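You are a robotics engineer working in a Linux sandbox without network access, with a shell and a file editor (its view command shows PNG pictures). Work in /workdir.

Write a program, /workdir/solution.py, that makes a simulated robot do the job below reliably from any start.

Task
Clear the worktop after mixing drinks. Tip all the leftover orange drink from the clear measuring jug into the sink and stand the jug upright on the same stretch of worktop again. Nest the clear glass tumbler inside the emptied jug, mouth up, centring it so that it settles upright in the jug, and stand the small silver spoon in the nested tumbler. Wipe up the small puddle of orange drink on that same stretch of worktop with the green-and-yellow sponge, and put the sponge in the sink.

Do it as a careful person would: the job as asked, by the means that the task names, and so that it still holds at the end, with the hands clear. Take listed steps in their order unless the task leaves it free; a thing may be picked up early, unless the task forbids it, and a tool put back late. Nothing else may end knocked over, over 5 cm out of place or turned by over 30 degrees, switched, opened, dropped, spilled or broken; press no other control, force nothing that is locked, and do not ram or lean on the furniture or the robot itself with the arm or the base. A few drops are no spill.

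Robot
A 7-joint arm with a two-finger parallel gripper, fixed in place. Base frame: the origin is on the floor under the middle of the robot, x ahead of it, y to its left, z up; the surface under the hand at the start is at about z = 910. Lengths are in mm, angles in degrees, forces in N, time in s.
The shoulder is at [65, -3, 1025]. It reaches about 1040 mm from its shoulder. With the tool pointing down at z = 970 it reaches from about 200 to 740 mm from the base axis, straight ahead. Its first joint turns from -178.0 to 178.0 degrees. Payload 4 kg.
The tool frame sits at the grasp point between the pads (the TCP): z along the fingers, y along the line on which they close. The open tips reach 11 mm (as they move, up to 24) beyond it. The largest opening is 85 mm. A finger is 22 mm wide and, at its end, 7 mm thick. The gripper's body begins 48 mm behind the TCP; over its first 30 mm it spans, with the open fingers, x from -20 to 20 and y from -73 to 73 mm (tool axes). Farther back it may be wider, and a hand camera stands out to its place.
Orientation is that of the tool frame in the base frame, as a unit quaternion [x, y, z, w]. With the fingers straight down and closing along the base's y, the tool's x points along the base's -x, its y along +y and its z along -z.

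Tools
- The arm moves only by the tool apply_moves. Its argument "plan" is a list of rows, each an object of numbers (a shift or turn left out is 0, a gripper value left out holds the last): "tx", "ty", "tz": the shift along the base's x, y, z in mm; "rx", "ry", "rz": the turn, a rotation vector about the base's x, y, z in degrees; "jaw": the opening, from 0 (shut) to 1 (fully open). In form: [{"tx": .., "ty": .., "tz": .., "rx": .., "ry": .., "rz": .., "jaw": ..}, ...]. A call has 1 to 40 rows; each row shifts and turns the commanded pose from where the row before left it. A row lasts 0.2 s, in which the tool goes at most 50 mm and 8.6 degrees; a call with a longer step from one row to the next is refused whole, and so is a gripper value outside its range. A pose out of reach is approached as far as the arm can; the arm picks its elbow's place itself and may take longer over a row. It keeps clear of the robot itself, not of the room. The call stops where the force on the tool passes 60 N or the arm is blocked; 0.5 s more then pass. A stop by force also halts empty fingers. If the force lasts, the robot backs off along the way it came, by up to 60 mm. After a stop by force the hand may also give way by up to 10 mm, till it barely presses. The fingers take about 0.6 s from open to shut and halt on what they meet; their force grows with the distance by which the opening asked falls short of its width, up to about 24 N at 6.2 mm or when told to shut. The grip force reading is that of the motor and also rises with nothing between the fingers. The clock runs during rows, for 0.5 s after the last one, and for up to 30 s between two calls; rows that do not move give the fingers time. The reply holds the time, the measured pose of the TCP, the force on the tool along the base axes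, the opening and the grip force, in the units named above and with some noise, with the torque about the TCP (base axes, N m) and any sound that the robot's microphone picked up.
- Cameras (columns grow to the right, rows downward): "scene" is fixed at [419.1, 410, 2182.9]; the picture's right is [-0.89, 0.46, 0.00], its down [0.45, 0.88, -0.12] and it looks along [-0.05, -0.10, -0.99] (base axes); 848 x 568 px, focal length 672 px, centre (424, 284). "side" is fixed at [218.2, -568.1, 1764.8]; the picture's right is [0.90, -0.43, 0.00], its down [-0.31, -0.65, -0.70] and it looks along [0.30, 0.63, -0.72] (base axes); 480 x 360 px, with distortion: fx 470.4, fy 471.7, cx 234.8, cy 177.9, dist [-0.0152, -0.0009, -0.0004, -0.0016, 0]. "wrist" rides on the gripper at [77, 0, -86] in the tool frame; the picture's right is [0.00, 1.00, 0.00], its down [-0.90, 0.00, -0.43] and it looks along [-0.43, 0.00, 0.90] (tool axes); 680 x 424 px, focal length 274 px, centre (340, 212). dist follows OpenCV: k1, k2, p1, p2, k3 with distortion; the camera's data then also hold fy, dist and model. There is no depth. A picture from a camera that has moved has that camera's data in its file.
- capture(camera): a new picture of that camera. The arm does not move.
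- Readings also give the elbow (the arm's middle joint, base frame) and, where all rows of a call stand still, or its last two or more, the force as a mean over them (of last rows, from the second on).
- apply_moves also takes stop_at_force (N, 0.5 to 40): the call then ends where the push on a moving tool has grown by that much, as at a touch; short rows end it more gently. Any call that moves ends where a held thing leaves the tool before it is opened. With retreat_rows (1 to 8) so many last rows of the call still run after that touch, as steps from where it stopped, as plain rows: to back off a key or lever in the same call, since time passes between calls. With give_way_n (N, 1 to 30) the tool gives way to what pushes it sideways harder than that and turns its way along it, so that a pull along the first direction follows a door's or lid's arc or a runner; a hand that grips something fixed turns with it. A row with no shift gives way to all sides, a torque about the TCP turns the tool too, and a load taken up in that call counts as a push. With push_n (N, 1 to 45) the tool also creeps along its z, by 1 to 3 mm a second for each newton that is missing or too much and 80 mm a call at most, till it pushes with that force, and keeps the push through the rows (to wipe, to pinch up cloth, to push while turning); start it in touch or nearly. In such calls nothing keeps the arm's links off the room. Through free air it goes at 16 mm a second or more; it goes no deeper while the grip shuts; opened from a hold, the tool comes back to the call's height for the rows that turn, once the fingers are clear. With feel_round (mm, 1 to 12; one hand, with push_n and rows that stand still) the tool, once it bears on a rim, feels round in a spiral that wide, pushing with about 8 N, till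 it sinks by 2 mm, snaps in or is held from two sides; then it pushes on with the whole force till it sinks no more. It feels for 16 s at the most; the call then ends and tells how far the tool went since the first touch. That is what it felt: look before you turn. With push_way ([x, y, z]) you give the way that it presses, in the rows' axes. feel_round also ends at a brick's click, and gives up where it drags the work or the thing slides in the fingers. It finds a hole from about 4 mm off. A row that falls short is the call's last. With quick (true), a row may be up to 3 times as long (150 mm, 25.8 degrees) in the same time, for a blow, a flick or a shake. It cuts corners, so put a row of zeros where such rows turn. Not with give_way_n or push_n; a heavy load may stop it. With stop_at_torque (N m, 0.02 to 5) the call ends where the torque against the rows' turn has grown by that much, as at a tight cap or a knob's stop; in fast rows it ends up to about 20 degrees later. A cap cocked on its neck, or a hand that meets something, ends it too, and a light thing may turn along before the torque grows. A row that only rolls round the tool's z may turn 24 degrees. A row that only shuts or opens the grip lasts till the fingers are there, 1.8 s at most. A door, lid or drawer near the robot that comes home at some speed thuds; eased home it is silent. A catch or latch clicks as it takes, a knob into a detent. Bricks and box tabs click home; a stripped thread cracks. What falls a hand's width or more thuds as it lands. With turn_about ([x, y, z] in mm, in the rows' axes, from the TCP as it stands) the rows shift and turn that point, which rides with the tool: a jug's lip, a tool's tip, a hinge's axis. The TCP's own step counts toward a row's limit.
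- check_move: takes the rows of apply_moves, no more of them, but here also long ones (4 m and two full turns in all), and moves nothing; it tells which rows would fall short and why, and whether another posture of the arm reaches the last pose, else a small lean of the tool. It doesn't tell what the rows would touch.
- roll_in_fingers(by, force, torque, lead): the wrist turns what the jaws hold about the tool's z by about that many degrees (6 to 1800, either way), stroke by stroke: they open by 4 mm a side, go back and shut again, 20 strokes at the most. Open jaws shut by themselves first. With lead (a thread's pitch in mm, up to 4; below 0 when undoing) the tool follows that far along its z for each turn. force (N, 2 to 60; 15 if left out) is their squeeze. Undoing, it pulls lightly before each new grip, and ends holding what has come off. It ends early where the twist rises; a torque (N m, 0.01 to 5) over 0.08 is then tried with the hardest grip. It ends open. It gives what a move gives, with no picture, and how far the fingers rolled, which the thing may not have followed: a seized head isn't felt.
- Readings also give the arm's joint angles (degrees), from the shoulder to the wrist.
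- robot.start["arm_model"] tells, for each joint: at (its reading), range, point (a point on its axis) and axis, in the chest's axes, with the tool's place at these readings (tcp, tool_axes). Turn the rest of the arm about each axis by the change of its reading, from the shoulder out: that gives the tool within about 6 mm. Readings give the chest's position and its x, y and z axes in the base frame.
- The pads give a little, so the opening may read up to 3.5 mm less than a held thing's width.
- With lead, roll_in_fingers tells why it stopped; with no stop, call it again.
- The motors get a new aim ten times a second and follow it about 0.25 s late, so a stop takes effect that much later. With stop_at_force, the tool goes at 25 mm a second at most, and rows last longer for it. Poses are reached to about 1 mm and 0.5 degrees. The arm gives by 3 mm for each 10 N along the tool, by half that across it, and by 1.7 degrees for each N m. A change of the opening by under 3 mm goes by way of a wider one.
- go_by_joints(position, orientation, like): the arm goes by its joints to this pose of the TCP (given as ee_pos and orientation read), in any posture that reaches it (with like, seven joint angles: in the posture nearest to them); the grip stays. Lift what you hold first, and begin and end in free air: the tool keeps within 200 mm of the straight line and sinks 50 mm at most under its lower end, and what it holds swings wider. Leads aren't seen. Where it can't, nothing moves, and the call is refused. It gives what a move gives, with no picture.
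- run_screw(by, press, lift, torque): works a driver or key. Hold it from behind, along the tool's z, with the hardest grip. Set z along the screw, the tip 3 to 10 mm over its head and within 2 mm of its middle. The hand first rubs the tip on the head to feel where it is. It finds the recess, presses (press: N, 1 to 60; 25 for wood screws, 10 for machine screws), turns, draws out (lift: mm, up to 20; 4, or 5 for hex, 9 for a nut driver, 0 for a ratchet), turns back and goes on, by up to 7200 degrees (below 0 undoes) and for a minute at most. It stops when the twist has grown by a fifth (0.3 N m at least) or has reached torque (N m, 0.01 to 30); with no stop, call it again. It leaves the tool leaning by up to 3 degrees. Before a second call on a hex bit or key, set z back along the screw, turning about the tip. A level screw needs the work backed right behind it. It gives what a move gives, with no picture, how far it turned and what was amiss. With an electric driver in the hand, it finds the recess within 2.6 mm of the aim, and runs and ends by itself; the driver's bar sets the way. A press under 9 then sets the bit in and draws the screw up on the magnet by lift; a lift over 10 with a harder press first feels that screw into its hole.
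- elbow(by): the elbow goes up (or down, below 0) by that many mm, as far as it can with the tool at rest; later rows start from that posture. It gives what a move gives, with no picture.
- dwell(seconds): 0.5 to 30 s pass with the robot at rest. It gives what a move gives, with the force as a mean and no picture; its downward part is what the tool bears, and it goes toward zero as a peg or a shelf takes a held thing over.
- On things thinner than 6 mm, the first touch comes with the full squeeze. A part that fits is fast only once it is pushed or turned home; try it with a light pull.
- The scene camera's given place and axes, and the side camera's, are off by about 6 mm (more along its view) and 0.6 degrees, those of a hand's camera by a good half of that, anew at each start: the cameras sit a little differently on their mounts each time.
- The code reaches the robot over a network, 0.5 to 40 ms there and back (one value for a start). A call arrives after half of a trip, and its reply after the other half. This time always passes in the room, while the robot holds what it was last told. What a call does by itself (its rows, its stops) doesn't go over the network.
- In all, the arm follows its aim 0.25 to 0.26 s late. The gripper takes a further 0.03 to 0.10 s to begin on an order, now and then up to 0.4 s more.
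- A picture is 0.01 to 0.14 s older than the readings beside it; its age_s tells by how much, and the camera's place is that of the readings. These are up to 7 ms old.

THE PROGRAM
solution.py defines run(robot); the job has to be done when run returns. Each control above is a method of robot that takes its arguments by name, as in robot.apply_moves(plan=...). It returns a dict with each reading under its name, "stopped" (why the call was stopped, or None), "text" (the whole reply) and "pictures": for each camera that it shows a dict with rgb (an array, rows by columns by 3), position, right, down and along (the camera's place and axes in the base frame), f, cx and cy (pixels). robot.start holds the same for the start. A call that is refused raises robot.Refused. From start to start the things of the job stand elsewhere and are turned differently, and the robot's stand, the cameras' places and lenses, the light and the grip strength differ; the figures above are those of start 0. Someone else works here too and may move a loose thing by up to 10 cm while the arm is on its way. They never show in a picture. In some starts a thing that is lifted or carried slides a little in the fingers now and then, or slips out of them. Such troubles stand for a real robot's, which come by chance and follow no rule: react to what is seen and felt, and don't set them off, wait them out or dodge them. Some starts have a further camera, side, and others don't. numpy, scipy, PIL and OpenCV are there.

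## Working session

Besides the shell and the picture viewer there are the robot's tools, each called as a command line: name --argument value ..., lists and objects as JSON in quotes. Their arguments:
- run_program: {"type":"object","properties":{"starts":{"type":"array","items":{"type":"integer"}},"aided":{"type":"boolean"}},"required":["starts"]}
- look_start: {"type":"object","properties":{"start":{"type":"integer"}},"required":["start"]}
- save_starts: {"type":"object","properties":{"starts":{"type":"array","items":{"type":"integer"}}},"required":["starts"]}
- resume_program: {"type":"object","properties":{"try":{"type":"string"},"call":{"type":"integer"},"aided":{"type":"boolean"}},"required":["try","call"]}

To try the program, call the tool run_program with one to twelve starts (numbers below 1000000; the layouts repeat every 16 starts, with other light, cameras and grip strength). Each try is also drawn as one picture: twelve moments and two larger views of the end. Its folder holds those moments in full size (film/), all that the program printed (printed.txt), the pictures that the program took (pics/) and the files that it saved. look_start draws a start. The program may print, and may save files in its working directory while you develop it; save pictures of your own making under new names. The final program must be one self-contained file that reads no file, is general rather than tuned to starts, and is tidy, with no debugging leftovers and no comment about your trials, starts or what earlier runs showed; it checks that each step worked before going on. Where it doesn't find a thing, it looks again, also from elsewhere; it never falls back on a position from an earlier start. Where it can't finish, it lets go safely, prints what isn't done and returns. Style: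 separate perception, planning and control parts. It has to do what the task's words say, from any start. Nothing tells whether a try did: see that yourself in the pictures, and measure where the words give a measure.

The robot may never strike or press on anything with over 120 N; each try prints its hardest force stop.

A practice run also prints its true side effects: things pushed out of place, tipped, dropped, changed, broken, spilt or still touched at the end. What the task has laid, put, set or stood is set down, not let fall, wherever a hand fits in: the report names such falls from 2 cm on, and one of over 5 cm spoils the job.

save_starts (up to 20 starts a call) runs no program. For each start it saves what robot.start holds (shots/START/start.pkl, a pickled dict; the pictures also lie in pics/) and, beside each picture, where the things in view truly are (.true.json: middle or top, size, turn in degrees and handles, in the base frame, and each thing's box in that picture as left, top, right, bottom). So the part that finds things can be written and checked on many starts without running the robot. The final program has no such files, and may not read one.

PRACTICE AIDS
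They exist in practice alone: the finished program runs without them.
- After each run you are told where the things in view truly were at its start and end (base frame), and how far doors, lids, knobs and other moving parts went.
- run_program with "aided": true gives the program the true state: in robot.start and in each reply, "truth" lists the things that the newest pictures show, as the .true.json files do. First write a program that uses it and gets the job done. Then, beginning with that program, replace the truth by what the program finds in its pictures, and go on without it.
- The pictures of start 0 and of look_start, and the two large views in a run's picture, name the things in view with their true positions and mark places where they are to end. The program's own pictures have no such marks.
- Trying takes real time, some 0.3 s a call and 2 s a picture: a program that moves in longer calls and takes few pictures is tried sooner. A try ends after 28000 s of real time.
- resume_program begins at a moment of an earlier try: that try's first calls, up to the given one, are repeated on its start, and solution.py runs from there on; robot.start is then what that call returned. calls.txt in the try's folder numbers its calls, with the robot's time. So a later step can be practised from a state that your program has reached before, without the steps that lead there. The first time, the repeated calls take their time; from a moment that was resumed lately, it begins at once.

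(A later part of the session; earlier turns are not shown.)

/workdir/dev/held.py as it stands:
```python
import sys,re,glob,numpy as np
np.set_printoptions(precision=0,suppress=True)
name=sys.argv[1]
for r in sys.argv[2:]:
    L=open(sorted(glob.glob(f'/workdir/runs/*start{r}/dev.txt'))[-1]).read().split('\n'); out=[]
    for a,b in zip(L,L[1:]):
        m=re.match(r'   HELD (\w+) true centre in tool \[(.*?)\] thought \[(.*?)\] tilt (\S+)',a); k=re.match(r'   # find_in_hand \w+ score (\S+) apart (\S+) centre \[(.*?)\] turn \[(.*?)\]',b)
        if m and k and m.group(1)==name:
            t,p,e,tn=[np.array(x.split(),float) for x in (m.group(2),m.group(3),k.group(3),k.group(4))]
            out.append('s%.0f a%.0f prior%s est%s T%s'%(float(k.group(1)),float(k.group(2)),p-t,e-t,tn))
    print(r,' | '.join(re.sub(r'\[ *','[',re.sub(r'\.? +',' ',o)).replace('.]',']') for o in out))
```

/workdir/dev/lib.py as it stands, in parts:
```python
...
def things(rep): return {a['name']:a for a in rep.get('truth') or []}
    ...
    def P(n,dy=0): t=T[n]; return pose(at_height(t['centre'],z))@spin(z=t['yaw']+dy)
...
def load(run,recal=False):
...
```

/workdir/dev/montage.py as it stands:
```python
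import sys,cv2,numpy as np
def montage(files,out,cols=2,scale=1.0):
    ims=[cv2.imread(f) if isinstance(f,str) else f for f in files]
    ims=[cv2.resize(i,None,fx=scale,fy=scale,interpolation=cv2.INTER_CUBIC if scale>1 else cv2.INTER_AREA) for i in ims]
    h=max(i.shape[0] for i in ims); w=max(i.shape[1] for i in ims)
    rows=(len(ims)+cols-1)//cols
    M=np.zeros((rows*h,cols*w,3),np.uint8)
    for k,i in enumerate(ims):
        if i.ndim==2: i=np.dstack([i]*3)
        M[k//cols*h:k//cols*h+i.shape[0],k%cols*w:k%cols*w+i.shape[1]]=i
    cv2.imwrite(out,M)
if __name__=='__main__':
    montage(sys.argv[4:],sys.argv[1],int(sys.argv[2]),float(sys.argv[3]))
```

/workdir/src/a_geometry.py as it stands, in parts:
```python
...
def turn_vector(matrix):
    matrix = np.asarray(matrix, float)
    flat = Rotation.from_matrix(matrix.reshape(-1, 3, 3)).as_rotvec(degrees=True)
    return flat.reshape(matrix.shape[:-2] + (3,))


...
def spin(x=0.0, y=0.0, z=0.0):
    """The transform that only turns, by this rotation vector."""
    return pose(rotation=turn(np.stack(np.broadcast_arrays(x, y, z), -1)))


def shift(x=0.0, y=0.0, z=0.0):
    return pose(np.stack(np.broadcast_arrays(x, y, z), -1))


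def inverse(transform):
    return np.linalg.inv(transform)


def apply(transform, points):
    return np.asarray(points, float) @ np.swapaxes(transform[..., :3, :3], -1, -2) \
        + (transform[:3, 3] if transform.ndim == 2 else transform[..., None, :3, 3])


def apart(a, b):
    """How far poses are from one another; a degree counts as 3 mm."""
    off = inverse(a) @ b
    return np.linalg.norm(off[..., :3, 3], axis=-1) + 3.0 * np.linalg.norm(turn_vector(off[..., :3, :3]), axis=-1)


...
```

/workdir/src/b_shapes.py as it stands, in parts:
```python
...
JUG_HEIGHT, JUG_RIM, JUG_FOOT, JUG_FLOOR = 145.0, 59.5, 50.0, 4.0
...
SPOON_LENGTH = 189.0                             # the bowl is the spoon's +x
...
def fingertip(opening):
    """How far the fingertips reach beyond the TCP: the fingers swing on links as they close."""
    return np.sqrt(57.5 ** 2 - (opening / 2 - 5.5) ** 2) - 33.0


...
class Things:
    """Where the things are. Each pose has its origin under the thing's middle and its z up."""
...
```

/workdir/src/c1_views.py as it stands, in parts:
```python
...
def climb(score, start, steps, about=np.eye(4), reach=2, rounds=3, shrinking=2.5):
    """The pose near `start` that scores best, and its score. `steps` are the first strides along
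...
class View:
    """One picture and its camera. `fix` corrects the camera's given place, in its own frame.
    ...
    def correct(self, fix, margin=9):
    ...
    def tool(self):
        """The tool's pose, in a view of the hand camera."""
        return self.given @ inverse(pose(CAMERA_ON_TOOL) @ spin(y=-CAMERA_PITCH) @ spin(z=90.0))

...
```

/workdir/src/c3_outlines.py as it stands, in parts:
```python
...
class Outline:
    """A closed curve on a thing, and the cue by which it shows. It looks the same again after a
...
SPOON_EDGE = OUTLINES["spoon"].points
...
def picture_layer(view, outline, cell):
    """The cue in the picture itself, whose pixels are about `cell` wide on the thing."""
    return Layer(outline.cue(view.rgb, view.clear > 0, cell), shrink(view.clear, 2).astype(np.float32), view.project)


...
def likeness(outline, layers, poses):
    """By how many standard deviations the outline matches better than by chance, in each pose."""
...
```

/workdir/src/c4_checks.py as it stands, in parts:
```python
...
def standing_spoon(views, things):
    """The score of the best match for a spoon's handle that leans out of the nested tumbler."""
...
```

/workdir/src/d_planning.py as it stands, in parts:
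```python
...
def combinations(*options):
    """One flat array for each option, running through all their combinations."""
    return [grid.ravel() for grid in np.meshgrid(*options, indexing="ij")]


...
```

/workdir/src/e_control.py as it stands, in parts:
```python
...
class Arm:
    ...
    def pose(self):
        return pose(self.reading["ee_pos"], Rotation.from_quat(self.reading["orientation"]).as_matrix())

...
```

View /workdir/view/a.png

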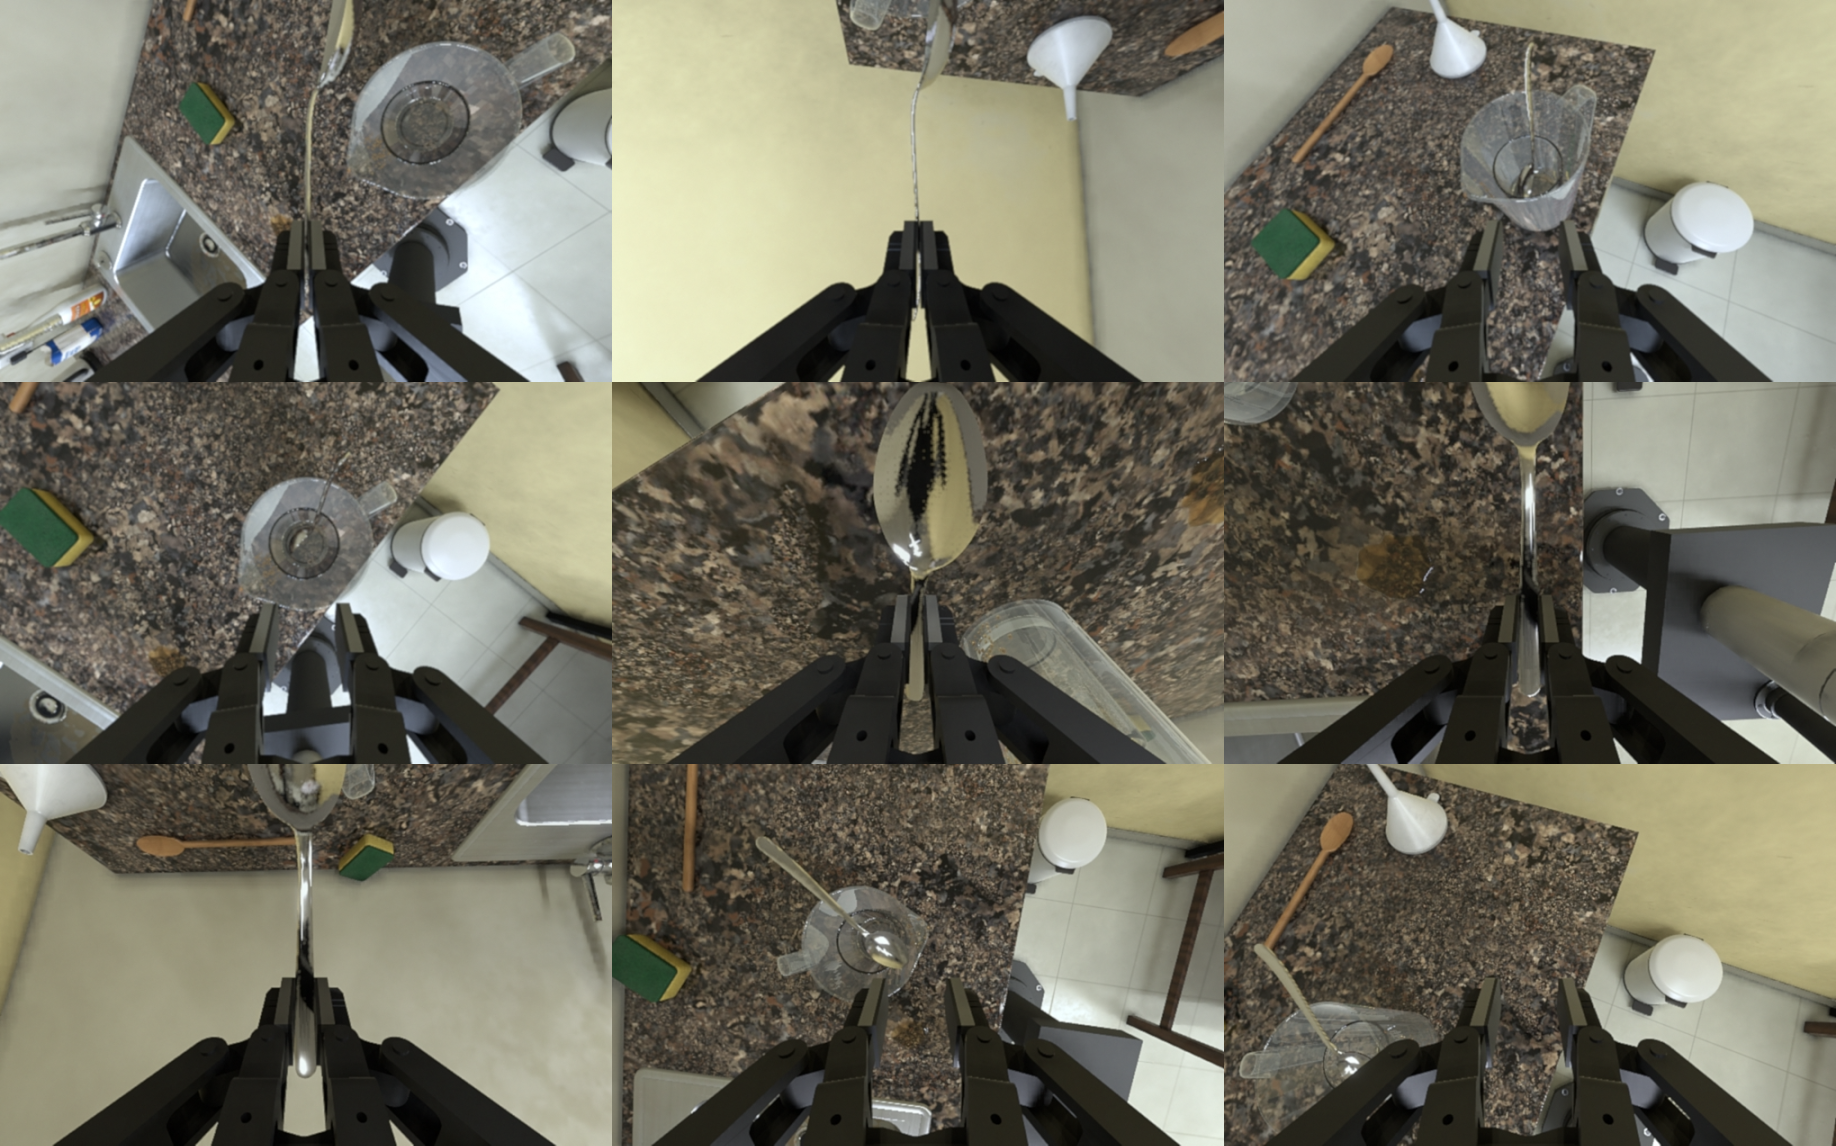

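```bash
cd /workdir && timeout 100 python dev/held.py spoon 52 53 54 55 56 57 58 59 60 61 62 63 64 65 66 67 68 69 70 72 73 74 75 76 77 78; ls -la /tmp/spoon_held*.pkl; ls runs | wc -l; du -sh runs
```

```text
52 s8 a5 prior[-3 -0 -1] est[-1 1 -0] T[-1 -0 -0] | s8 a6 prior[-3 -0 -1] est[-2 0 -1] T[1 -0 -0] | s7 a3 prior[-2 -0 -1] est[-1 -1 -1] T[1 0 0] | s7 a14 prior[-0 -0 -4] est[-1 -0 -1] T[0 -4 -0]
53 s8 a14 prior[-1 -2 -0] est[-1 -3 0] T[-4 2 2] | s7 a9 prior[-1 -1 -0] est[-1 -2 -0] T[1 1 2] | s6 a5 prior[-0 0 -1] est[-1 1 -0] T[-1 -1 -0] | s7 a22 prior[3 -0 -5] est[-1 -0 -1] T[-0 -5 -0] | s9 a35 prior[11 1 -4] est[-1 0 0] T[-1 -6 -2] | s8 a7 prior[-2 -0 1] est[-2 -1 0] T[1 2 1]
54 s5 a40 prior[-3 0 -1] est[4 -2 6] T[1 10 1] | s4 a6 prior[-2 0 -0] est[-0 -1 -0] T[0 0 1]
55 s6 a3 prior[-2 1 -1] est[-0 1 -0] T[-0 -1 -0] | s5 a18 prior[-1 1 -2] est[0 2 2] T[-2 -4 -0]
56 s9 a5 prior[0 0 -0] est[0 1 0] T[-0 -1 -0] | s6 a6 prior[0 0 -1] est[-2 -1 -1] T[-1 -0 -0]
57 s7 a3 prior[-2 -1 -1] est[-1 -1 -1] T[0 0 1] | s7 a1 prior[-1 -0 -1] est[-1 -0 -1] T[0 -0 -0]
58 s3 a49 prior[-1 -5 6] est[10 -6 5] T[-0 12 1] | s3 a44 prior[-1 -5 6] est[7 -6 6] T[2 11 2] | s6 a47 prior[-1 0 -1] est[0 1 8] T[-2 -13 -2] | s4 a26 prior[1 4 1] est[-6 6 5] T[0 -5 -1]
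59 s6 a9 prior[-2 -0 -1] est[-1 0 -1] T[-2 -0 -1] | s6 a4 prior[-2 -1 -1] est[-2 -1 -2] T[-0 1 -0]
60 s7 a4 prior[-2 -0 -1] est[-2 -2 -2] T[-0 0 1] | s6 a5 prior[-2 -0 -1] est[-2 -0 -1] T[-1 1 -1]
61 s8 a6 prior[0 0 -1] est[-1 1 -0] T[-0 -1 -1] | s6 a5 prior[0 0 -1] est[-1 -1 -1] T[1 -0 -0]
62 s7 a5 prior[-1 -0 -1] est[-1 -1 -0] T[1 -0 1] | s7 a3 prior[-0 -0 -1] est[-1 -1 -1] T[0 -0 -0]
63 s6 a7 prior[-2 -0 -1] est[-1 1 -2] T[2 0 0] | s7 a8 prior[-3 0 -2] est[-1 -0 -2] T[-2 0 -1]
64 s6 a16 prior[-2 -0 -1] est[-1 -1 1] T[1 -4 2] | s8 a6 prior[-2 -0 -1] est[-0 0 -1] T[1 -1 1]
65 s8 a5 prior[0 -0 -1] est[-0 -0 -0] T[-0 -1 1] | s5 a7 prior[1 0 -1] est[-2 0 0] T[-0 -1 1]
66 s4 a4 prior[1 -0 -1] est[-0 0 -1] T[0 -1 -0] | s5 a6 prior[1 -1 -1] est[1 0 -1] T[-1 0 -1]
67 s8 a3 prior[-1 0 -1] est[-0 -0 -2] T[0 1 0] | s7 a9 prior[-1 0 -1] est[-1 -1 0] T[-1 -2 0]
68 s8 a4 prior[-0 -0 -0] est[-0 0 -0] T[0 -0 -1] | s8 a5 prior[-1 -0 -1] est[-1 0 -1] T[-0 -0 -2] | s6 a12 prior[-1 -0 -1] est[-0 -0 1] T[-1 -3 1] | s7 a8 prior[-1 -0 -1] est[-1 1 -1] T[-2 -0 0]
69 s8 a9 prior[-0 -2 -0] est[-1 -0 -0] T[-2 1 -0] | s8 a9 prior[-0 -1 0] est[-2 -2 0] T[-0 1 2] | s7 a4 prior[-2 0 -2] est[-2 0 -1] T[-0 -1 0] | s5 a24 prior[7 0 -5] est[-1 1 -1] T[1 -5 0]
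70 s4 a9 prior[-4 -1 -0] est[-1 -1 -1] T[-2 -1 -1] | s3 a8 prior[-3 -1 -0] est[-0 -1 -1] T[-1 -1 -1]
72 s8 a12 prior[-2 0 -2] est[-2 1 -0] T[-3 -2 -1] | s8 a8 prior[-2 -0 -2] est[-0 -1 -1] T[0 -2 1]
73 s8 a3 prior[-0 0 -1] est[0 1 -1] T[0 0 0] | s8 a6 prior[-0 0 -2] est[-0 0 -1] T[0 -1 -2]
74 s3 a10 prior[1 -3 -3] est[5 -3 -3] T[2 -1 1] | s3 a10 prior[1 -2 -5] est[-0 -2 -4] T[-1 -1 -2]
75 s6 a5 prior[0 -1 -1] est[0 0 -1] T[-1 0 -1] | s6 a23 prior[3 -0 -4] est[-1 -0 0] T[1 -6 0] | s6 a14 prior[2 0 -3] est[-1 0 -1] T[0 -3 0]
76 s8 a4 prior[-0 0 -1] est[-0 -1 -1] T[-1 0 -0] | s5 a3 prior[-1 0 -1] est[-2 0 -1] T[1 -0 -0]
77 s8 a6 prior[-1 0 -1] est[-1 2 -1] T[-1 -0 -0] | s7 a3 prior[-1 0 -1] est[-2 0 -1] T[-0 -0 -0]
78 s8 a10 prior[0 -0 -1] est[-1 -1 -1] T[2 0 1] | s6 a6 prior[0 -0 -1] est[-2 -0 0] T[-1 -1 0]
-rw-r--r-- 1 agent agent 19918405 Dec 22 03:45 /tmp/spoon_held.pkl
-rw-r--r-- 1 agent agent  8660417 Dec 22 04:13 /tmp/spoon_held2.pkl
77
4.2G	runs
```

```bash
cd /workdir && cat src/d_planning.py
```

```text
# =============================================================================================
# Planning
# =============================================================================================

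class Kinematics:
    """The arm's joints, from the model that the robot gives. Leading shapes broadcast."""

    def __init__(self, start):
        model = start["arm_model"]
        chest = pose(start["chest position"], np.array(start["chest axes"]).T)
        self.axes = unit(np.array(model["axis"]) @ chest[:3, :3].T)
        self.points = apply(chest, model["point"])
        self.given = np.array(model["at"])
        self.low, self.high = np.array(model["range"]).T
        self.tool = pose(apply(chest, model["tcp"]), Rotation.from_quat(start["orientation"]).as_matrix())
        _, points, tool = self.frames(np.zeros(7))
        self.shoulder = at_height(points[0], points[1, 2])
        self.upper, self.fore, self.hand = np.diff([*points[[1, 3, 5], 2], tool[2, 3]])

    def frames(self, q):
        """The joints' axes, a point on each, and the tool's pose."""
        turns = turn((q - self.given)[..., None] * self.axes)
        links = pose(self.points - np.einsum("...ij,...j->...i", turns, self.points), turns)
        chain, axes, points = np.eye(4), [], []
        for j in range(7):
            chain = chain @ links[..., j, :, :]
            axes.append(chain[..., :3, :3] @ self.axes[j])
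            points.append(chain[..., :3, :3] @ self.points[j] + chain[..., :3, 3])
        return np.stack(axes, -2), np.stack(points, -2), chain @ self.tool

    def track(self, q, goal, rounds=2):
        """The posture that the arm slides into from q when its tool is led to a nearby pose."""
        for _ in range(rounds):
            axes, points, tool = self.frames(q)
            error = np.concatenate([(goal[..., :3, 3] - tool[..., :3, 3]) / 300.0, np.radians(
                turn_vector(goal[..., :3, :3] @ np.swapaxes(tool[..., :3, :3], -1, -2)))], -1)
            jacobian = np.concatenate([np.cross(axes, tool[..., None, :3, 3] - points) / 300.0, axes], -1)
            normal = np.swapaxes(jacobian, -1, -2) @ jacobian + 1e-3 * np.eye(6)
            q = q + np.degrees((jacobian @ np.linalg.solve(normal, error[..., None]))[..., 0])
        return q

    def elbow_up(self, goal):
        """The posture for a pose with the elbow straight up, and how far the pose is within reach."""
        wrist = goal[..., :3, 3] - self.hand * goal[..., :3, 2] - self.shoulder
        span = np.linalg.norm(wrist, axis=-1)
        bend = np.arccos(np.clip((span ** 2 - self.upper ** 2 - self.fore ** 2) / (2 * self.upper * self.fore),
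                                 -0.99, 0.99))
        lean = np.arccos(wrist[..., 2] / span) \
            - np.arctan2(self.fore * np.sin(bend), self.upper + self.fore * np.cos(bend))
        forearm = spin(z=bearing(wrist)) @ spin(y=np.degrees(lean + bend))
        r = (inverse(forearm) @ goal @ spin(z=180.0))[..., :3, :3]
        q = np.stack([np.radians(bearing(wrist)), lean, 0 * lean, bend, -np.arctan2(r[..., 1, 2], r[..., 0, 2]),
                      np.arccos(np.clip(r[..., 2, 2], -1, 1)), -np.arctan2(r[..., 2, 1], -r[..., 2, 0])], -1)
        q = np.degrees(q)
        flipped = np.abs(q[..., 4]) > 135.0
        q[..., 4:] = np.where(flipped[..., None], wrap(q[..., 4:] * [1, -1, 1] + [180, 0, 180]), q[..., 4:])
        return q, self.upper + self.fore - span

    def ease(self, q):
        """1 or more where every joint is well off its ends and the arm off its singular postures."""
        to_ends = np.minimum(q - self.low, self.high - q)
        room = (to_ends - [5, 5, 5, 6, 6, 1, 6]) / [15, 15, 15, 16, 20, 6, 20]
        return np.minimum(room.min(-1), 0.25 + np.abs(q[..., 5]) / 20.0)


def hand_balls(opening):
    """Balls (x, y, z, radius) in the tool frame that cover the hand: its pads, and the rest."""
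    tip, half = fingertip(opening), opening / 2
    pads = [(x, s * (half + 3.5), tip - back, 5.5) for x in (-6, 6) for s in (-1, 1) for back in (5, 24)]
    rest = [ball for s in (-1, 1) for ball in (
        (0, s * (half + 18), tip - 52, 15), (0, s * 58, -75, 16), (0, s * 20, -70, 22), (62, s * 25, -152, 26))]
    rest += [(75, 0, -92, 20), (-46, 0, -105, 24), (0, 0, -105, 40), (0, 0, -150, 44), (0, 0, -200, 46),
             (0, 0, -255, 46), (0, 0, -309, 58)]
    return np.array(pads, float), np.array(rest, float)


class Room:
    """What must not be hit, in the kitchen frame: the walls, the worktop with the sink's bowl,
    and upright posts (x, y, radius, bottom, top) for the tap, the mast and the loose things."""

    def __init__(self, things, without=()):
        self.to_kitchen = inverse(things.kitchen)
        loose = [(*apply(self.to_kitchen, at_height(post, 0))[:2], post[2], 0, post[3])
                 for post in things.bystanders]
        for name, posts in POSTS.items():
            place = getattr(things, name)
            if place is not None and name not in without:
                loose += [(*apply(self.to_kitchen @ place, [x, 0, 0])[:2], radius, 0, top) for x, radius, top in posts]
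        if things.nested is not None and things.spoon is None:
            loose.append((*(self.to_kitchen @ things.jug)[:2, 3], SPOON_POST[0], 0, SPOON_POST[1]))
        mast = [(*apply(self.to_kitchen, [x, y, 0])[:2], radius, bottom - things.level, top - things.level)
                for x, y, radius, bottom, top in MAST if "mast" not in without]
        self.posts = np.array(TAP + mast + loose, np.float32)

    def gap(self, centres, radii, worktop=True):
        """The least free distance of some balls, which are along the last axis but one."""
        x, y, z = np.moveaxis(apply(self.to_kitchen, centres).astype(np.float32), -1, 0).copy()
        free = np.minimum(BACK_WALL - y, SIDE_WALL - x)
        if worktop:
            inset = np.minimum(SINK_HALF[0] - np.abs(x), SINK_HALF[1] - np.abs(y))
            aside = np.maximum(np.maximum(inset, FRONT_EDGE - y), 0.0)
            over = z - np.where(x < SINK_PLATE[1], 6.0, 0.0)
            free = np.minimum(free, np.where(over > 0, np.hypot(over, aside),
                                             np.where(aside > 0, np.minimum(aside, z + SINK_DEPTH), over)))
        for px, py, radius, bottom, top in self.posts:
            out, above = np.sqrt((x - px) ** 2 + (y - py) ** 2) - radius, np.maximum(z - top, bottom - z)
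            free = np.minimum(free, np.sqrt(np.maximum(out, 0) ** 2 + np.maximum(above, 0) ** 2)
                              + np.minimum(np.maximum(out, above), 0))
        return (free - radii).min(-1)


class NoPlan(Exception):
    """No candidate is within reach and clear of the room."""


@dataclass
class Plan:
    path: np.ndarray            # poses of the tool
    joints: np.ndarray          # the posture at each
    badness: float
    index: int                  # which candidate it is
    grasp: np.ndarray           # the tool's pose in the frame of the thing that it takes or holds


def combinations(*options):
    """One flat array for each option, running through all their combinations."""
    return [grid.ravel() for grid in np.meshgrid(*options, indexing="ij")]


def chain(*parts):
    """Joins single poses (candidates x 4 x 4) and runs of poses into one path for each candidate."""
    parts = [part if part.ndim == 4 else np.reshape(part, (-1, 1, 4, 4)) for part in parts]
    count = max(len(part) for part in parts)
    return np.concatenate([np.broadcast_to(part, (count,) + part.shape[1:]) for part in parts], 1)


def carry(start, position, swing, steps):
    """Poses from `start` straight to a position, turning about the vertical by `swing`, however far."""
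    t = np.arange(1, steps + 1) / steps
    origin = start[..., None, :3, 3]
    return pose(origin + t[:, None] * (position[..., None, :] - origin),
                spin(z=t * np.asarray(swing)[..., None])[..., :3, :3] @ start[..., None, :3, :3])


def shortfall(value):
    """Zero along a path whose values all reach 1, and growing as they fall under it."""
    short = np.maximum(1.0 - value, 0.0) ** 2
    return short.max(-1) + 0.5 * short.mean(-1)


class Judge:
    """Rates candidate paths by following them with the arm's model through the room."""

    def __init__(self, kinematics, room, opening, load=None, load_on_worktop=True):
        self.kinematics, self.room, self.opening = kinematics, room, opening
        self.load, self.load_on_worktop = load, load_on_worktop

    def body(self, q):
        """Balls over the hand, but for its pads, and over the arm; and the tool's poses."""
        _, points, tool = self.kinematics.frames(q)
        rest = hand_balls(self.opening)[1]
        t = np.array([0.25, 0.5, 0.75, 1.0])[:, None]
        forearm = points[..., 5:6, :] + t * (points[..., 3:4, :] - points[..., 5:6, :])
        centres = np.concatenate([apply(tool, rest[:, :3]), forearm], -2)
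        return centres, np.concatenate([rest[:, 3], [50, 50, 52, 62]]), tool

    def gaps(self, q, grasp):
        """The free distances of the robot and of its load, which it holds at `grasp`."""
        centres, radii, tool = self.body(q)
        pads = hand_balls(self.opening)[0]
        # The pads have to come closer to things than the rest, so their distance counts for more.
        robot = np.minimum(self.room.gap(centres, radii),
                           1.4 * self.room.gap(apply(tool, pads[:, :3]), pads[:, 3], worktop=False))
        if self.load is None:
            return robot, np.full_like(robot, 99.0)
        balls = np.array(BALLS[self.load], float)
        held = apply(tool @ inverse(grasp)[:, None], balls[:, :3])
        return robot, self.room.gap(held, balls[:, 3], worktop=not self.load_on_worktop)

    def rate(self, q, ease, grasp):
        robot, load = self.gaps(q, grasp)
        badness = shortfall(ease) + shortfall(robot / 25.0) + 0.7 * shortfall(load / 25.0)
        return np.where((ease.min(-1) > 0) & (robot.min(-1) > 2.0) & (load.min(-1) > -8.0), badness, np.inf)

    def best(self, paths, cost=0.0, start=None, grasp=np.eye(4), count=1):
        """The best few paths. The arm begins each in the posture `start`, or else elbow up."""
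        kinematics = self.kinematics
        cost, grasp = np.broadcast_to(cost, len(paths)), np.broadcast_to(grasp, (len(paths), 4, 4))
        q, reach = kinematics.elbow_up(paths)
        ease = np.where(reach > 1.0, kinematics.ease(q), -1.0)
        rough = cost + shortfall(ease) + (np.abs(np.diff(q, axis=1)) > 90.0).any((1, 2))
        if start is not None:
            start = np.broadcast_to(start, (len(paths), 7))
            ease = np.where(reach > 1.0, np.clip(ease + 0.3, 0.05, 1.0), -1.0)      # the elbow may give way
        keep = np.argsort(rough)[:600]
        keep = keep[ease[keep].min(-1) > 0]
        if len(keep):
            rough = cost[keep] + self.rate(q[keep], np.maximum(ease[keep], 1e-3), grasp[keep]) \
                + 0.5 * (rough - cost)[keep]
            keep = keep[np.argsort(rough)[:min(np.isfinite(rough).sum(), 60 + 2 * count)]]
        if not len(keep):
            raise NoPlan("nothing within reach")
        now = q[keep, 0] if start is None else start[keep]
        postures = []
        for goal in np.moveaxis(paths[keep], 1, 0):
            now = kinematics.track(now, goal, 4)
            postures.append(now)
        q = np.stack(postures, 1)
        missed = np.abs(kinematics.frames(q)[2] - paths[keep]).max((-1, -2)) > 1.0
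        badness = cost[keep] + self.rate(q, np.where(missed, -1.0, kinematics.ease(q)), grasp[keep])
        plans = [Plan(paths[keep[k]], q[k], float(badness[k]), int(keep[k]), grasp[keep[k]])
                 for k in np.argsort(badness)[:count] if np.isfinite(badness[k])]
        if not plans:
            raise NoPlan("no clear way")
        return plans
```

```bash
cd /workdir && cat > dev/mk10.py <<'EOF'
from lib import *
D=[]; S=[]
for d in sorted(glob.glob('/workdir/runs/01[2-9]*/log.pkl')):
    L=pickle.load(open(d,'rb')); w=85; run=d.split('/')[-2]; T={}; st=[]; sv=[]
    for i,(n,k,r) in enumerate(L):
        w=r.get('grip_width',w); T={**T,**things(r)}
        if 'ee_pos' in r: tool=pose(r['ee_pos'],Rotation.from_quat(r['orientation']).as_matrix())
        if n!='capture' or k.get('camera')!='wrist' or 'fix' not in k: continue
        tag=k['tag']; pic=r['pictures']['wrist']
        if k['held']=='spoon' and 'look' not in tag: D.append((run,i,tag,pic,w,k['fix'],tool,k['grasp'],T['spoon']))
        if k['things'] and k['things']['spoon_stands'] and 'stand_spoon' in tag and k['held'] is None: st.append((pic,w,k['fix'],k['things']))
        if run=='017_start71' and 'survey' in tag and i>160: sv.append((pic,w,k['fix'],k['things']))
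    if st: S.append((run,st[-2:],T['spoon']))
    if sv:
        th=[k['things'] for n,k,r in L if k.get('things') and k['things']['spoon_stands']][0]
        S.append((run+'survey',[(p,w,f,th) for p,w,f,_ in sv],T['spoon']))
pickle.dump(D,open('/tmp/spoon_held3.pkl','wb')); pickle.dump(S,open('/tmp/spoon_stand.pkl','wb')); print(len(D),len(S))
EOF
timeout 560 python dev/mk10.py
```

```text
111 43
```

```bash
cd /workdir && cat > dev/r10.py <<'EOF'
from lib import *
from multiprocessing import Pool
cv2.setNumThreads(1)
D=pickle.load(open('/tmp/spoon_held3.pkl','rb'))
D=[d for d in D if not(d[0]=='017_start71' and d[1]>105)]
def fih(view,tool,grasp,W,endw):
    view=copy(view); view.correct(view.fix,margin=1)
    pinch=shift(z=fingertip(view.opening)-5.0); pads=tool@pinch
    o=Outline(SPOON_EDGE,contours,weights=np.where(SPOON_EDGE[:,0]>33,1.0,np.where(SPOON_EDGE[:,0]<-88,endw,0.25)))
    layers=[picture_layer(view,o,0.8)]
    def score(poses):
        slid=inverse(pads)@poses@grasp@pinch
        doubt=np.linalg.norm(slid[...,:3,3]*[1,3,12],axis=-1)+np.linalg.norm(turn_vector(slid[...,:3,:3])*[2,W,2],axis=-1)
        return likeness(o,layers,poses)-doubt/25.
    x,z,angle=combinations(np.arange(-16.,17.,2.),np.arange(-2.,3.,2.),np.arange(-30.,31.,2.))
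    slides,thing=pads@shift(x,0.,z)@spin(y=angle),inverse(grasp@pinch)
    starts=[pads,*slides[np.argsort(-score(slides@thing))[:8]]]
    res=[climb(score,s,np.ones(6),thing,reach=1,rounds=6,shrinking=1.25) for s in starts]
    held,best=max(res,key=lambda r:r[1])
    return inverse(held)@tool,best,res[0][1]
def one(d):
    r,i,tag,pic,w,fix,tcp,grasp,T=d; v=View(pic,w,fix); out=[]
    tc=apply(inverse(tcp),T['centre'])
    for W,e in((1,1),(3,1),(3,2)):
        g,s,s0=fih(v,tcp,grasp,W,e); c=apply(inverse(g),[0,0,9])
        out.append('%4.1f/%4.1f a%-3.0f e(%3.0f %3.0f) T%3.0f'%(s,s0,apart(inverse(g),inverse(grasp)),*(c-tc)[[0,2]],turn_vector((inverse(g)@grasp)[:3,:3])[1]))
    p=apply(inverse(grasp),[0,0,9])-tc
    return '%s %3d w%4.1f h%3.0f p(%3.0f %3.0f) '%(r,i,w,grasp[0,3],p[0],p[2])+' | '.join(out)
with Pool(2) as P:
    for l in P.imap(one,D): print(l,flush=True)
EOF
timeout 570 python dev/r10.py > /tmp/r10.txt; awk '{s=$0} /a[2-9][0-9]|a1[5-9]|w [0-4]/{print s}' /tmp/r10.txt; wc -l /tmp/r10.txt
```

```text
013_start36  92 w 7.6 h  3 p( -2  -6)  7.7/ 7.2 a17  e( -1  -6) T -5 |  7.3/ 6.9 a17  e( -1  -6) T -5 |  7.0/ 6.5 a17  e( -1  -6) T -5
013_start37  88 w 7.2 h -0 p( -7  -0)  4.2/ 3.3 a45  e(  7   0) T-10 |  4.0/ 3.3 a20  e(  1   0) T -4 |  3.7/ 2.7 a15  e(  1  -0) T -1
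013_start38 111 w10.9 h-44 p( -5   0)  3.7/ 2.7 a17  e(  2   3) T  3 |  3.5/ 2.7 a18  e(  2   2) T  3 |  3.5/ 2.5 a8   e(  0   1) T  1
013_start39 270 w11.3 h-44 p(  0  -1)  4.8/ 4.5 a23  e(  2   3) T  5 |  4.5/ 4.5 a23  e(  2   3) T  5 |  4.3/ 4.3 a1   e(  0  -1) T  0
014_start42  90 w 2.5 h-48 p(  1  -4)  2.5/ 0.3 a121 e(-25  12) T-29 |  1.3/ 0.3 a14  e( -8  -5) T  1 |  1.2/ 0.3 a14  e( -8  -5) T  1
014_start42  95 w 2.5 h-48 p(  1  -4)  1.4/ 1.2 a129 e(-22  14) T-32 |  1.2/ 1.2 a22  e( 12  -6) T  3 |  1.1/ 1.1 a6   e(  2  -4) T -1
014_start43  97 w11.2 h-44 p( -2  -2)  4.7/ 4.3 a31  e(  4   4) T -8 |  4.2/ 4.1 a12  e( -1  -3) T  1 |  4.3/ 4.2 a7   e( -1  -2) T  1
014_start46 111 w11.4 h-45 p( -1  -1)  5.2/ 4.9 a19  e(  4   3) T -5 |  5.0/ 4.9 a4   e( -1  -1) T  0 |  5.0/ 5.0 a4   e( -1  -1) T  0
015_start47 115 w10.5 h-45 p( 10  -6)  7.4/ 3.0 a38  e( -1  -0) T -8 |  6.8/ 3.0 a37  e( -1  -1) T -8 |  6.4/ 2.8 a37  e( -1  -1) T -8
015_start49  90 w11.4 h-44 p(  2  -4)  5.4/ 3.5 a18  e( -1  -1) T -4 |  5.1/ 3.5 a19  e( -1  -1) T -4 |  5.1/ 3.2 a14  e( -1  -2) T -3
015_start54 133 w10.9 h-44 p( -3  -1)  4.7/ 4.4 a40  e(  4   6) T 10 |  4.5/ 4.4 a14  e( -1   1) T  3 |  4.2/ 4.2 a17  e( -1   1) T  3
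015_start55 122 w11.5 h-44 p( -1  -2)  4.9/ 4.6 a18  e(  0   2) T -4 |  4.7/ 4.5 a11  e( -1   0) T -2 |  4.8/ 4.4 a17  e(  2   1) T -4
015_start58 138 w 2.4 h -5 p( -1   6)  3.2/ 2.9 a49  e( 10   5) T 12 |  2.9/ 2.8 a14  e( -2   6) T -4 |  2.7/ 2.7 a14  e( -2   6) T -4
015_start58 140 w 2.4 h -5 p( -1   6)  3.2/ 3.0 a44  e(  7   6) T 11 |  3.8/ 2.9 a10  e(  3   6) T  2 |  3.6/ 2.8 a10  e(  3   6) T  2
015_start58 159 w10.9 h-44 p( -1  -1)  6.2/ 5.6 a47  e(  0   8) T-13 |  5.5/ 5.5 a11  e(  0   1) T -2 |  5.1/ 5.1 a11  e(  0   1) T -2
015_start58 170 w 2.7 h-51 p(  1   1)  3.6/ 2.9 a26  e( -6   5) T -5 |  3.4/ 2.8 a13  e( -6   1) T  0 |  3.2/ 2.6 a13  e( -6   1) T  0
016_start64  83 w11.0 h-44 p( -2  -1)  5.9/ 5.9 a16  e( -1   1) T -4 |  5.9/ 5.9 a5   e( -1  -2) T  1 |  5.7/ 5.7 a12  e( -1  -2) T  1
017_start53 117 w10.7 h-44 p(  3  -5)  7.3/ 4.1 a22  e( -1  -1) T -5 |  6.9/ 4.2 a22  e( -1  -1) T -5 |  6.7/ 3.9 a21  e( -1  -1) T -5
017_start53 125 w10.0 h-42 p( 11  -4)  8.9/ 2.9 a35  e( -1   1) T -7 |  8.4/ 2.7 a34  e( -1   1) T -6 |  8.0/ 2.5 a35  e( -1   1) T -6
017_start69 109 w10.9 h-45 p(  7  -5)  5.0/ 3.7 a24  e( -1  -1) T -5 |  4.6/ 3.6 a25  e( -1  -0) T -5 |  4.6/ 3.2 a25  e( -1  -1) T -5
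017_start71  84 w 7.5 h  5 p(  0   1)  5.0/ 4.5 a53  e( -1   0) T-17 |  4.3/ 4.2 a10  e( -0   1) T -3 |  4.1/ 4.0 a10  e( -0   1) T -3
017_start71  86 w 7.5 h  5 p( -0   0)  4.3/ 3.6 a18  e( -5   0) T -4 |  4.1/ 3.3 a12  e( -4   0) T -1 |  3.9/ 3.1 a12  e( -4   0) T -1
017_start71 105 w11.0 h-45 p( -1  -2)  5.8/ 5.4 a59  e(  2  10) T-16 |  5.3/ 5.3 a7   e( -0  -2) T  1 |  4.8/ 4.8 a12  e( -0  -2) T  1
017_start74  82 w 2.3 h-49 p(  1  -3)  2.6/ 2.3 a10  e(  5  -3) T -1 |  2.5/ 2.1 a11  e(  5  -2) T -1 |  2.3/ 2.0 a10  e(  5  -3) T -1
017_start74  91 w 2.3 h-49 p(  1  -5)  3.2/ 3.2 a10  e( -0  -4) T -1 |  3.2/ 3.2 a9   e( -0  -4) T -1 |  3.0/ 3.0 a9   e( -0  -4) T -1
017_start75  94 w10.8 h-45 p(  3  -4)  5.6/ 4.6 a23  e( -1   0) T -6 |  5.2/ 4.4 a18  e( -1  -1) T -4 |  5.2/ 4.2 a18  e( -1  -1) T -4
106 /tmp/r10.txt
```

```bash
cd /workdir && cat > dev/r11.py <<'EOF'
from lib import *
from multiprocessing import Pool
cv2.setNumThreads(1)
S=pickle.load(open('/tmp/spoon_stand.pkl','rb'))
def lying(views,things):
    handle = Outline(SPOON_EDGE[SPOON_EDGE[:, 0] < 30.0], streaks)
    layers = [picture_layer(view, handle, 0.8) for view in views]
    yaw,lean,aside,roll=combinations(np.arange(0,360,3.),np.arange(54.,91.,4.),np.arange(-30,31,10.),[0.,180.])
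    poses=things.jug@spin(z=yaw)@shift(-JUG_RIM,0,JUG_HEIGHT)@spin(z=aside)@spin(y=90-lean)@shift(125.)@spin(x=roll)@shift(-SPOON_LENGTH/2,0,-8.)
    s=likeness(handle,layers,poses); k=s.argmax(); return s[k],lean[k],aside[k]
def one(d):
    run,vs,T=d; views=[View(p,w,f) for p,w,f,_ in vs]; th=Things(**vs[-1][3]); t=time.time()
    a=standing_spoon(views,th); t1=time.time(); b=lying(views,th)
    out='%s n%d z%.0f standing %.1f lying %.1f (%d %d) t %.1f %.1f'%(run,len(views),T['centre'][2],a,*b,t1-t,time.time()-t1)
    if len(views)>2:
        for i in range(len(views)):
            vv=[views[i],views[(i+1)%len(views)]]; out+='\n   pair %.1f %.1f'%(standing_spoon(vv,th),lying(vv,th)[0])
    return out
with Pool(2) as P:
    for l in P.imap(one,S): print(l,flush=True)
EOF
timeout 570 python dev/r11.py
```

```text
013_start36 n2 z1006 standing 11.9 lying 8.3 (54 0) t 0.4 0.8
013_start37 n2 z1006 standing 13.2 lying 8.5 (86 -10) t 0.4 0.9
013_start38 n2 z1006 standing 11.8 lying 8.0 (54 0) t 0.3 0.8
013_start39 n2 z1006 standing 12.0 lying 8.1 (54 0) t 0.4 0.8
013_start40 n2 z1006 standing 14.3 lying 9.1 (90 10) t 0.4 0.7
013_start41 n2 z1007 standing 14.4 lying 9.3 (54 0) t 0.4 0.9
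014_start42 n2 z1008 standing 13.3 lying 8.6 (82 0) t 0.4 1.0
014_start43 n2 z1006 standing 11.4 lying 7.7 (54 0) t 0.3 0.9
014_start44 n2 z1006 standing 11.6 lying 7.1 (54 0) t 0.3 0.8
014_start45 n2 z1006 standing 7.6 lying 4.6 (62 10) t 0.4 0.8
014_start46 n2 z1006 standing 11.9 lying 7.2 (54 10) t 0.3 1.0
015_start47 n2 z1008 standing 13.9 lying 9.3 (54 0) t 0.5 0.9
015_start48 n2 z1006 standing 9.5 lying 6.1 (54 0) t 0.3 0.7
015_start49 n2 z1006 standing 12.9 lying 6.7 (62 10) t 0.4 1.0
015_start50 n2 z1006 standing 11.3 lying 8.5 (54 0) t 0.4 1.1
015_start51 n2 z1006 standing 13.1 lying 8.9 (54 0) t 0.4 0.9
015_start54 n2 z1006 standing 14.0 lying 8.0 (58 0) t 0.4 1.1
015_start55 n2 z1007 standing 14.6 lying 11.7 (86 0) t 0.5 1.1
015_start56 n2 z1007 standing 14.7 lying 9.5 (54 0) t 0.4 1.0
015_start57 n2 z1006 standing 11.9 lying 8.2 (54 0) t 0.4 1.1
015_start58 n2 z1007 standing 12.4 lying 8.3 (86 10) t 0.4 1.0
016_start52 n2 z1007 standing 10.0 lying 7.3 (54 0) t 0.4 0.9
016_start59 n2 z1006 standing 11.8 lying 7.7 (54 0) t 0.4 1.0
016_start60 n2 z1007 standing 10.9 lying 7.9 (90 30) t 0.4 1.0
016_start61 n2 z1006 standing 14.1 lying 9.0 (54 0) t 0.3 0.9
016_start62 n2 z1006 standing 15.1 lying 8.3 (82 10) t 0.2 0.8
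016_start63 n2 z1006 standing 11.8 lying 8.5 (54 0) t 0.3 0.8
016_start64 n2 z1006 standing 11.0 lying 7.1 (86 20) t 0.4 1.0
016_start66 n2 z1007 standing 12.1 lying 9.5 (54 0) t 0.3 1.1
016_start67 n2 z1006 standing 13.5 lying 9.4 (54 0) t 0.3 0.9
016_start68 n2 z1006 standing 11.0 lying 7.3 (54 0) t 0.3 1.1
017_start53 n2 z1008 standing 13.4 lying 8.8 (86 -10) t 0.3 0.7
017_start65 n2 z1006 standing 13.5 lying 7.1 (54 0) t 0.3 1.1
017_start69 n2 z1006 standing 14.0 lying 8.3 (90 -20) t 0.5 1.0
017_start70 n2 z1006 standing 12.2 lying 8.1 (54 0) t 0.3 0.9
017_start71survey n6 z1047 standing 9.6 lying 14.8 (78 10) t 1.1 2.5
   pair 9.0 10.1
   pair 8.6 9.1
   pair 6.3 8.0
   pair 7.0 9.5
   pair 3.3 6.0
   pair 9.8 7.7
017_start72 n2 z1006 standing 7.6 lying 5.0 (54 0) t 0.3 0.8
017_start73 n2 z1006 standing 12.3 lying 7.9 (54 0) t 0.4 0.9
017_start74 n2 z1013 standing 8.4 lying 4.7 (82 10) t 0.3 0.9
017_start75 n2 z1006 standing 12.7 lying 8.6 (54 0) t 0.3 0.9
017_start76 n2 z1006 standing 14.6 lying 8.2 (82 10) t 0.4 0.8
017_start77 n2 z1007 standing 8.2 lying 5.4 (54 0) t 0.5 1.0
017_start78 n2 z1007 standing 12.9 lying 8.0 (54 0) t 0.4 0.9
```

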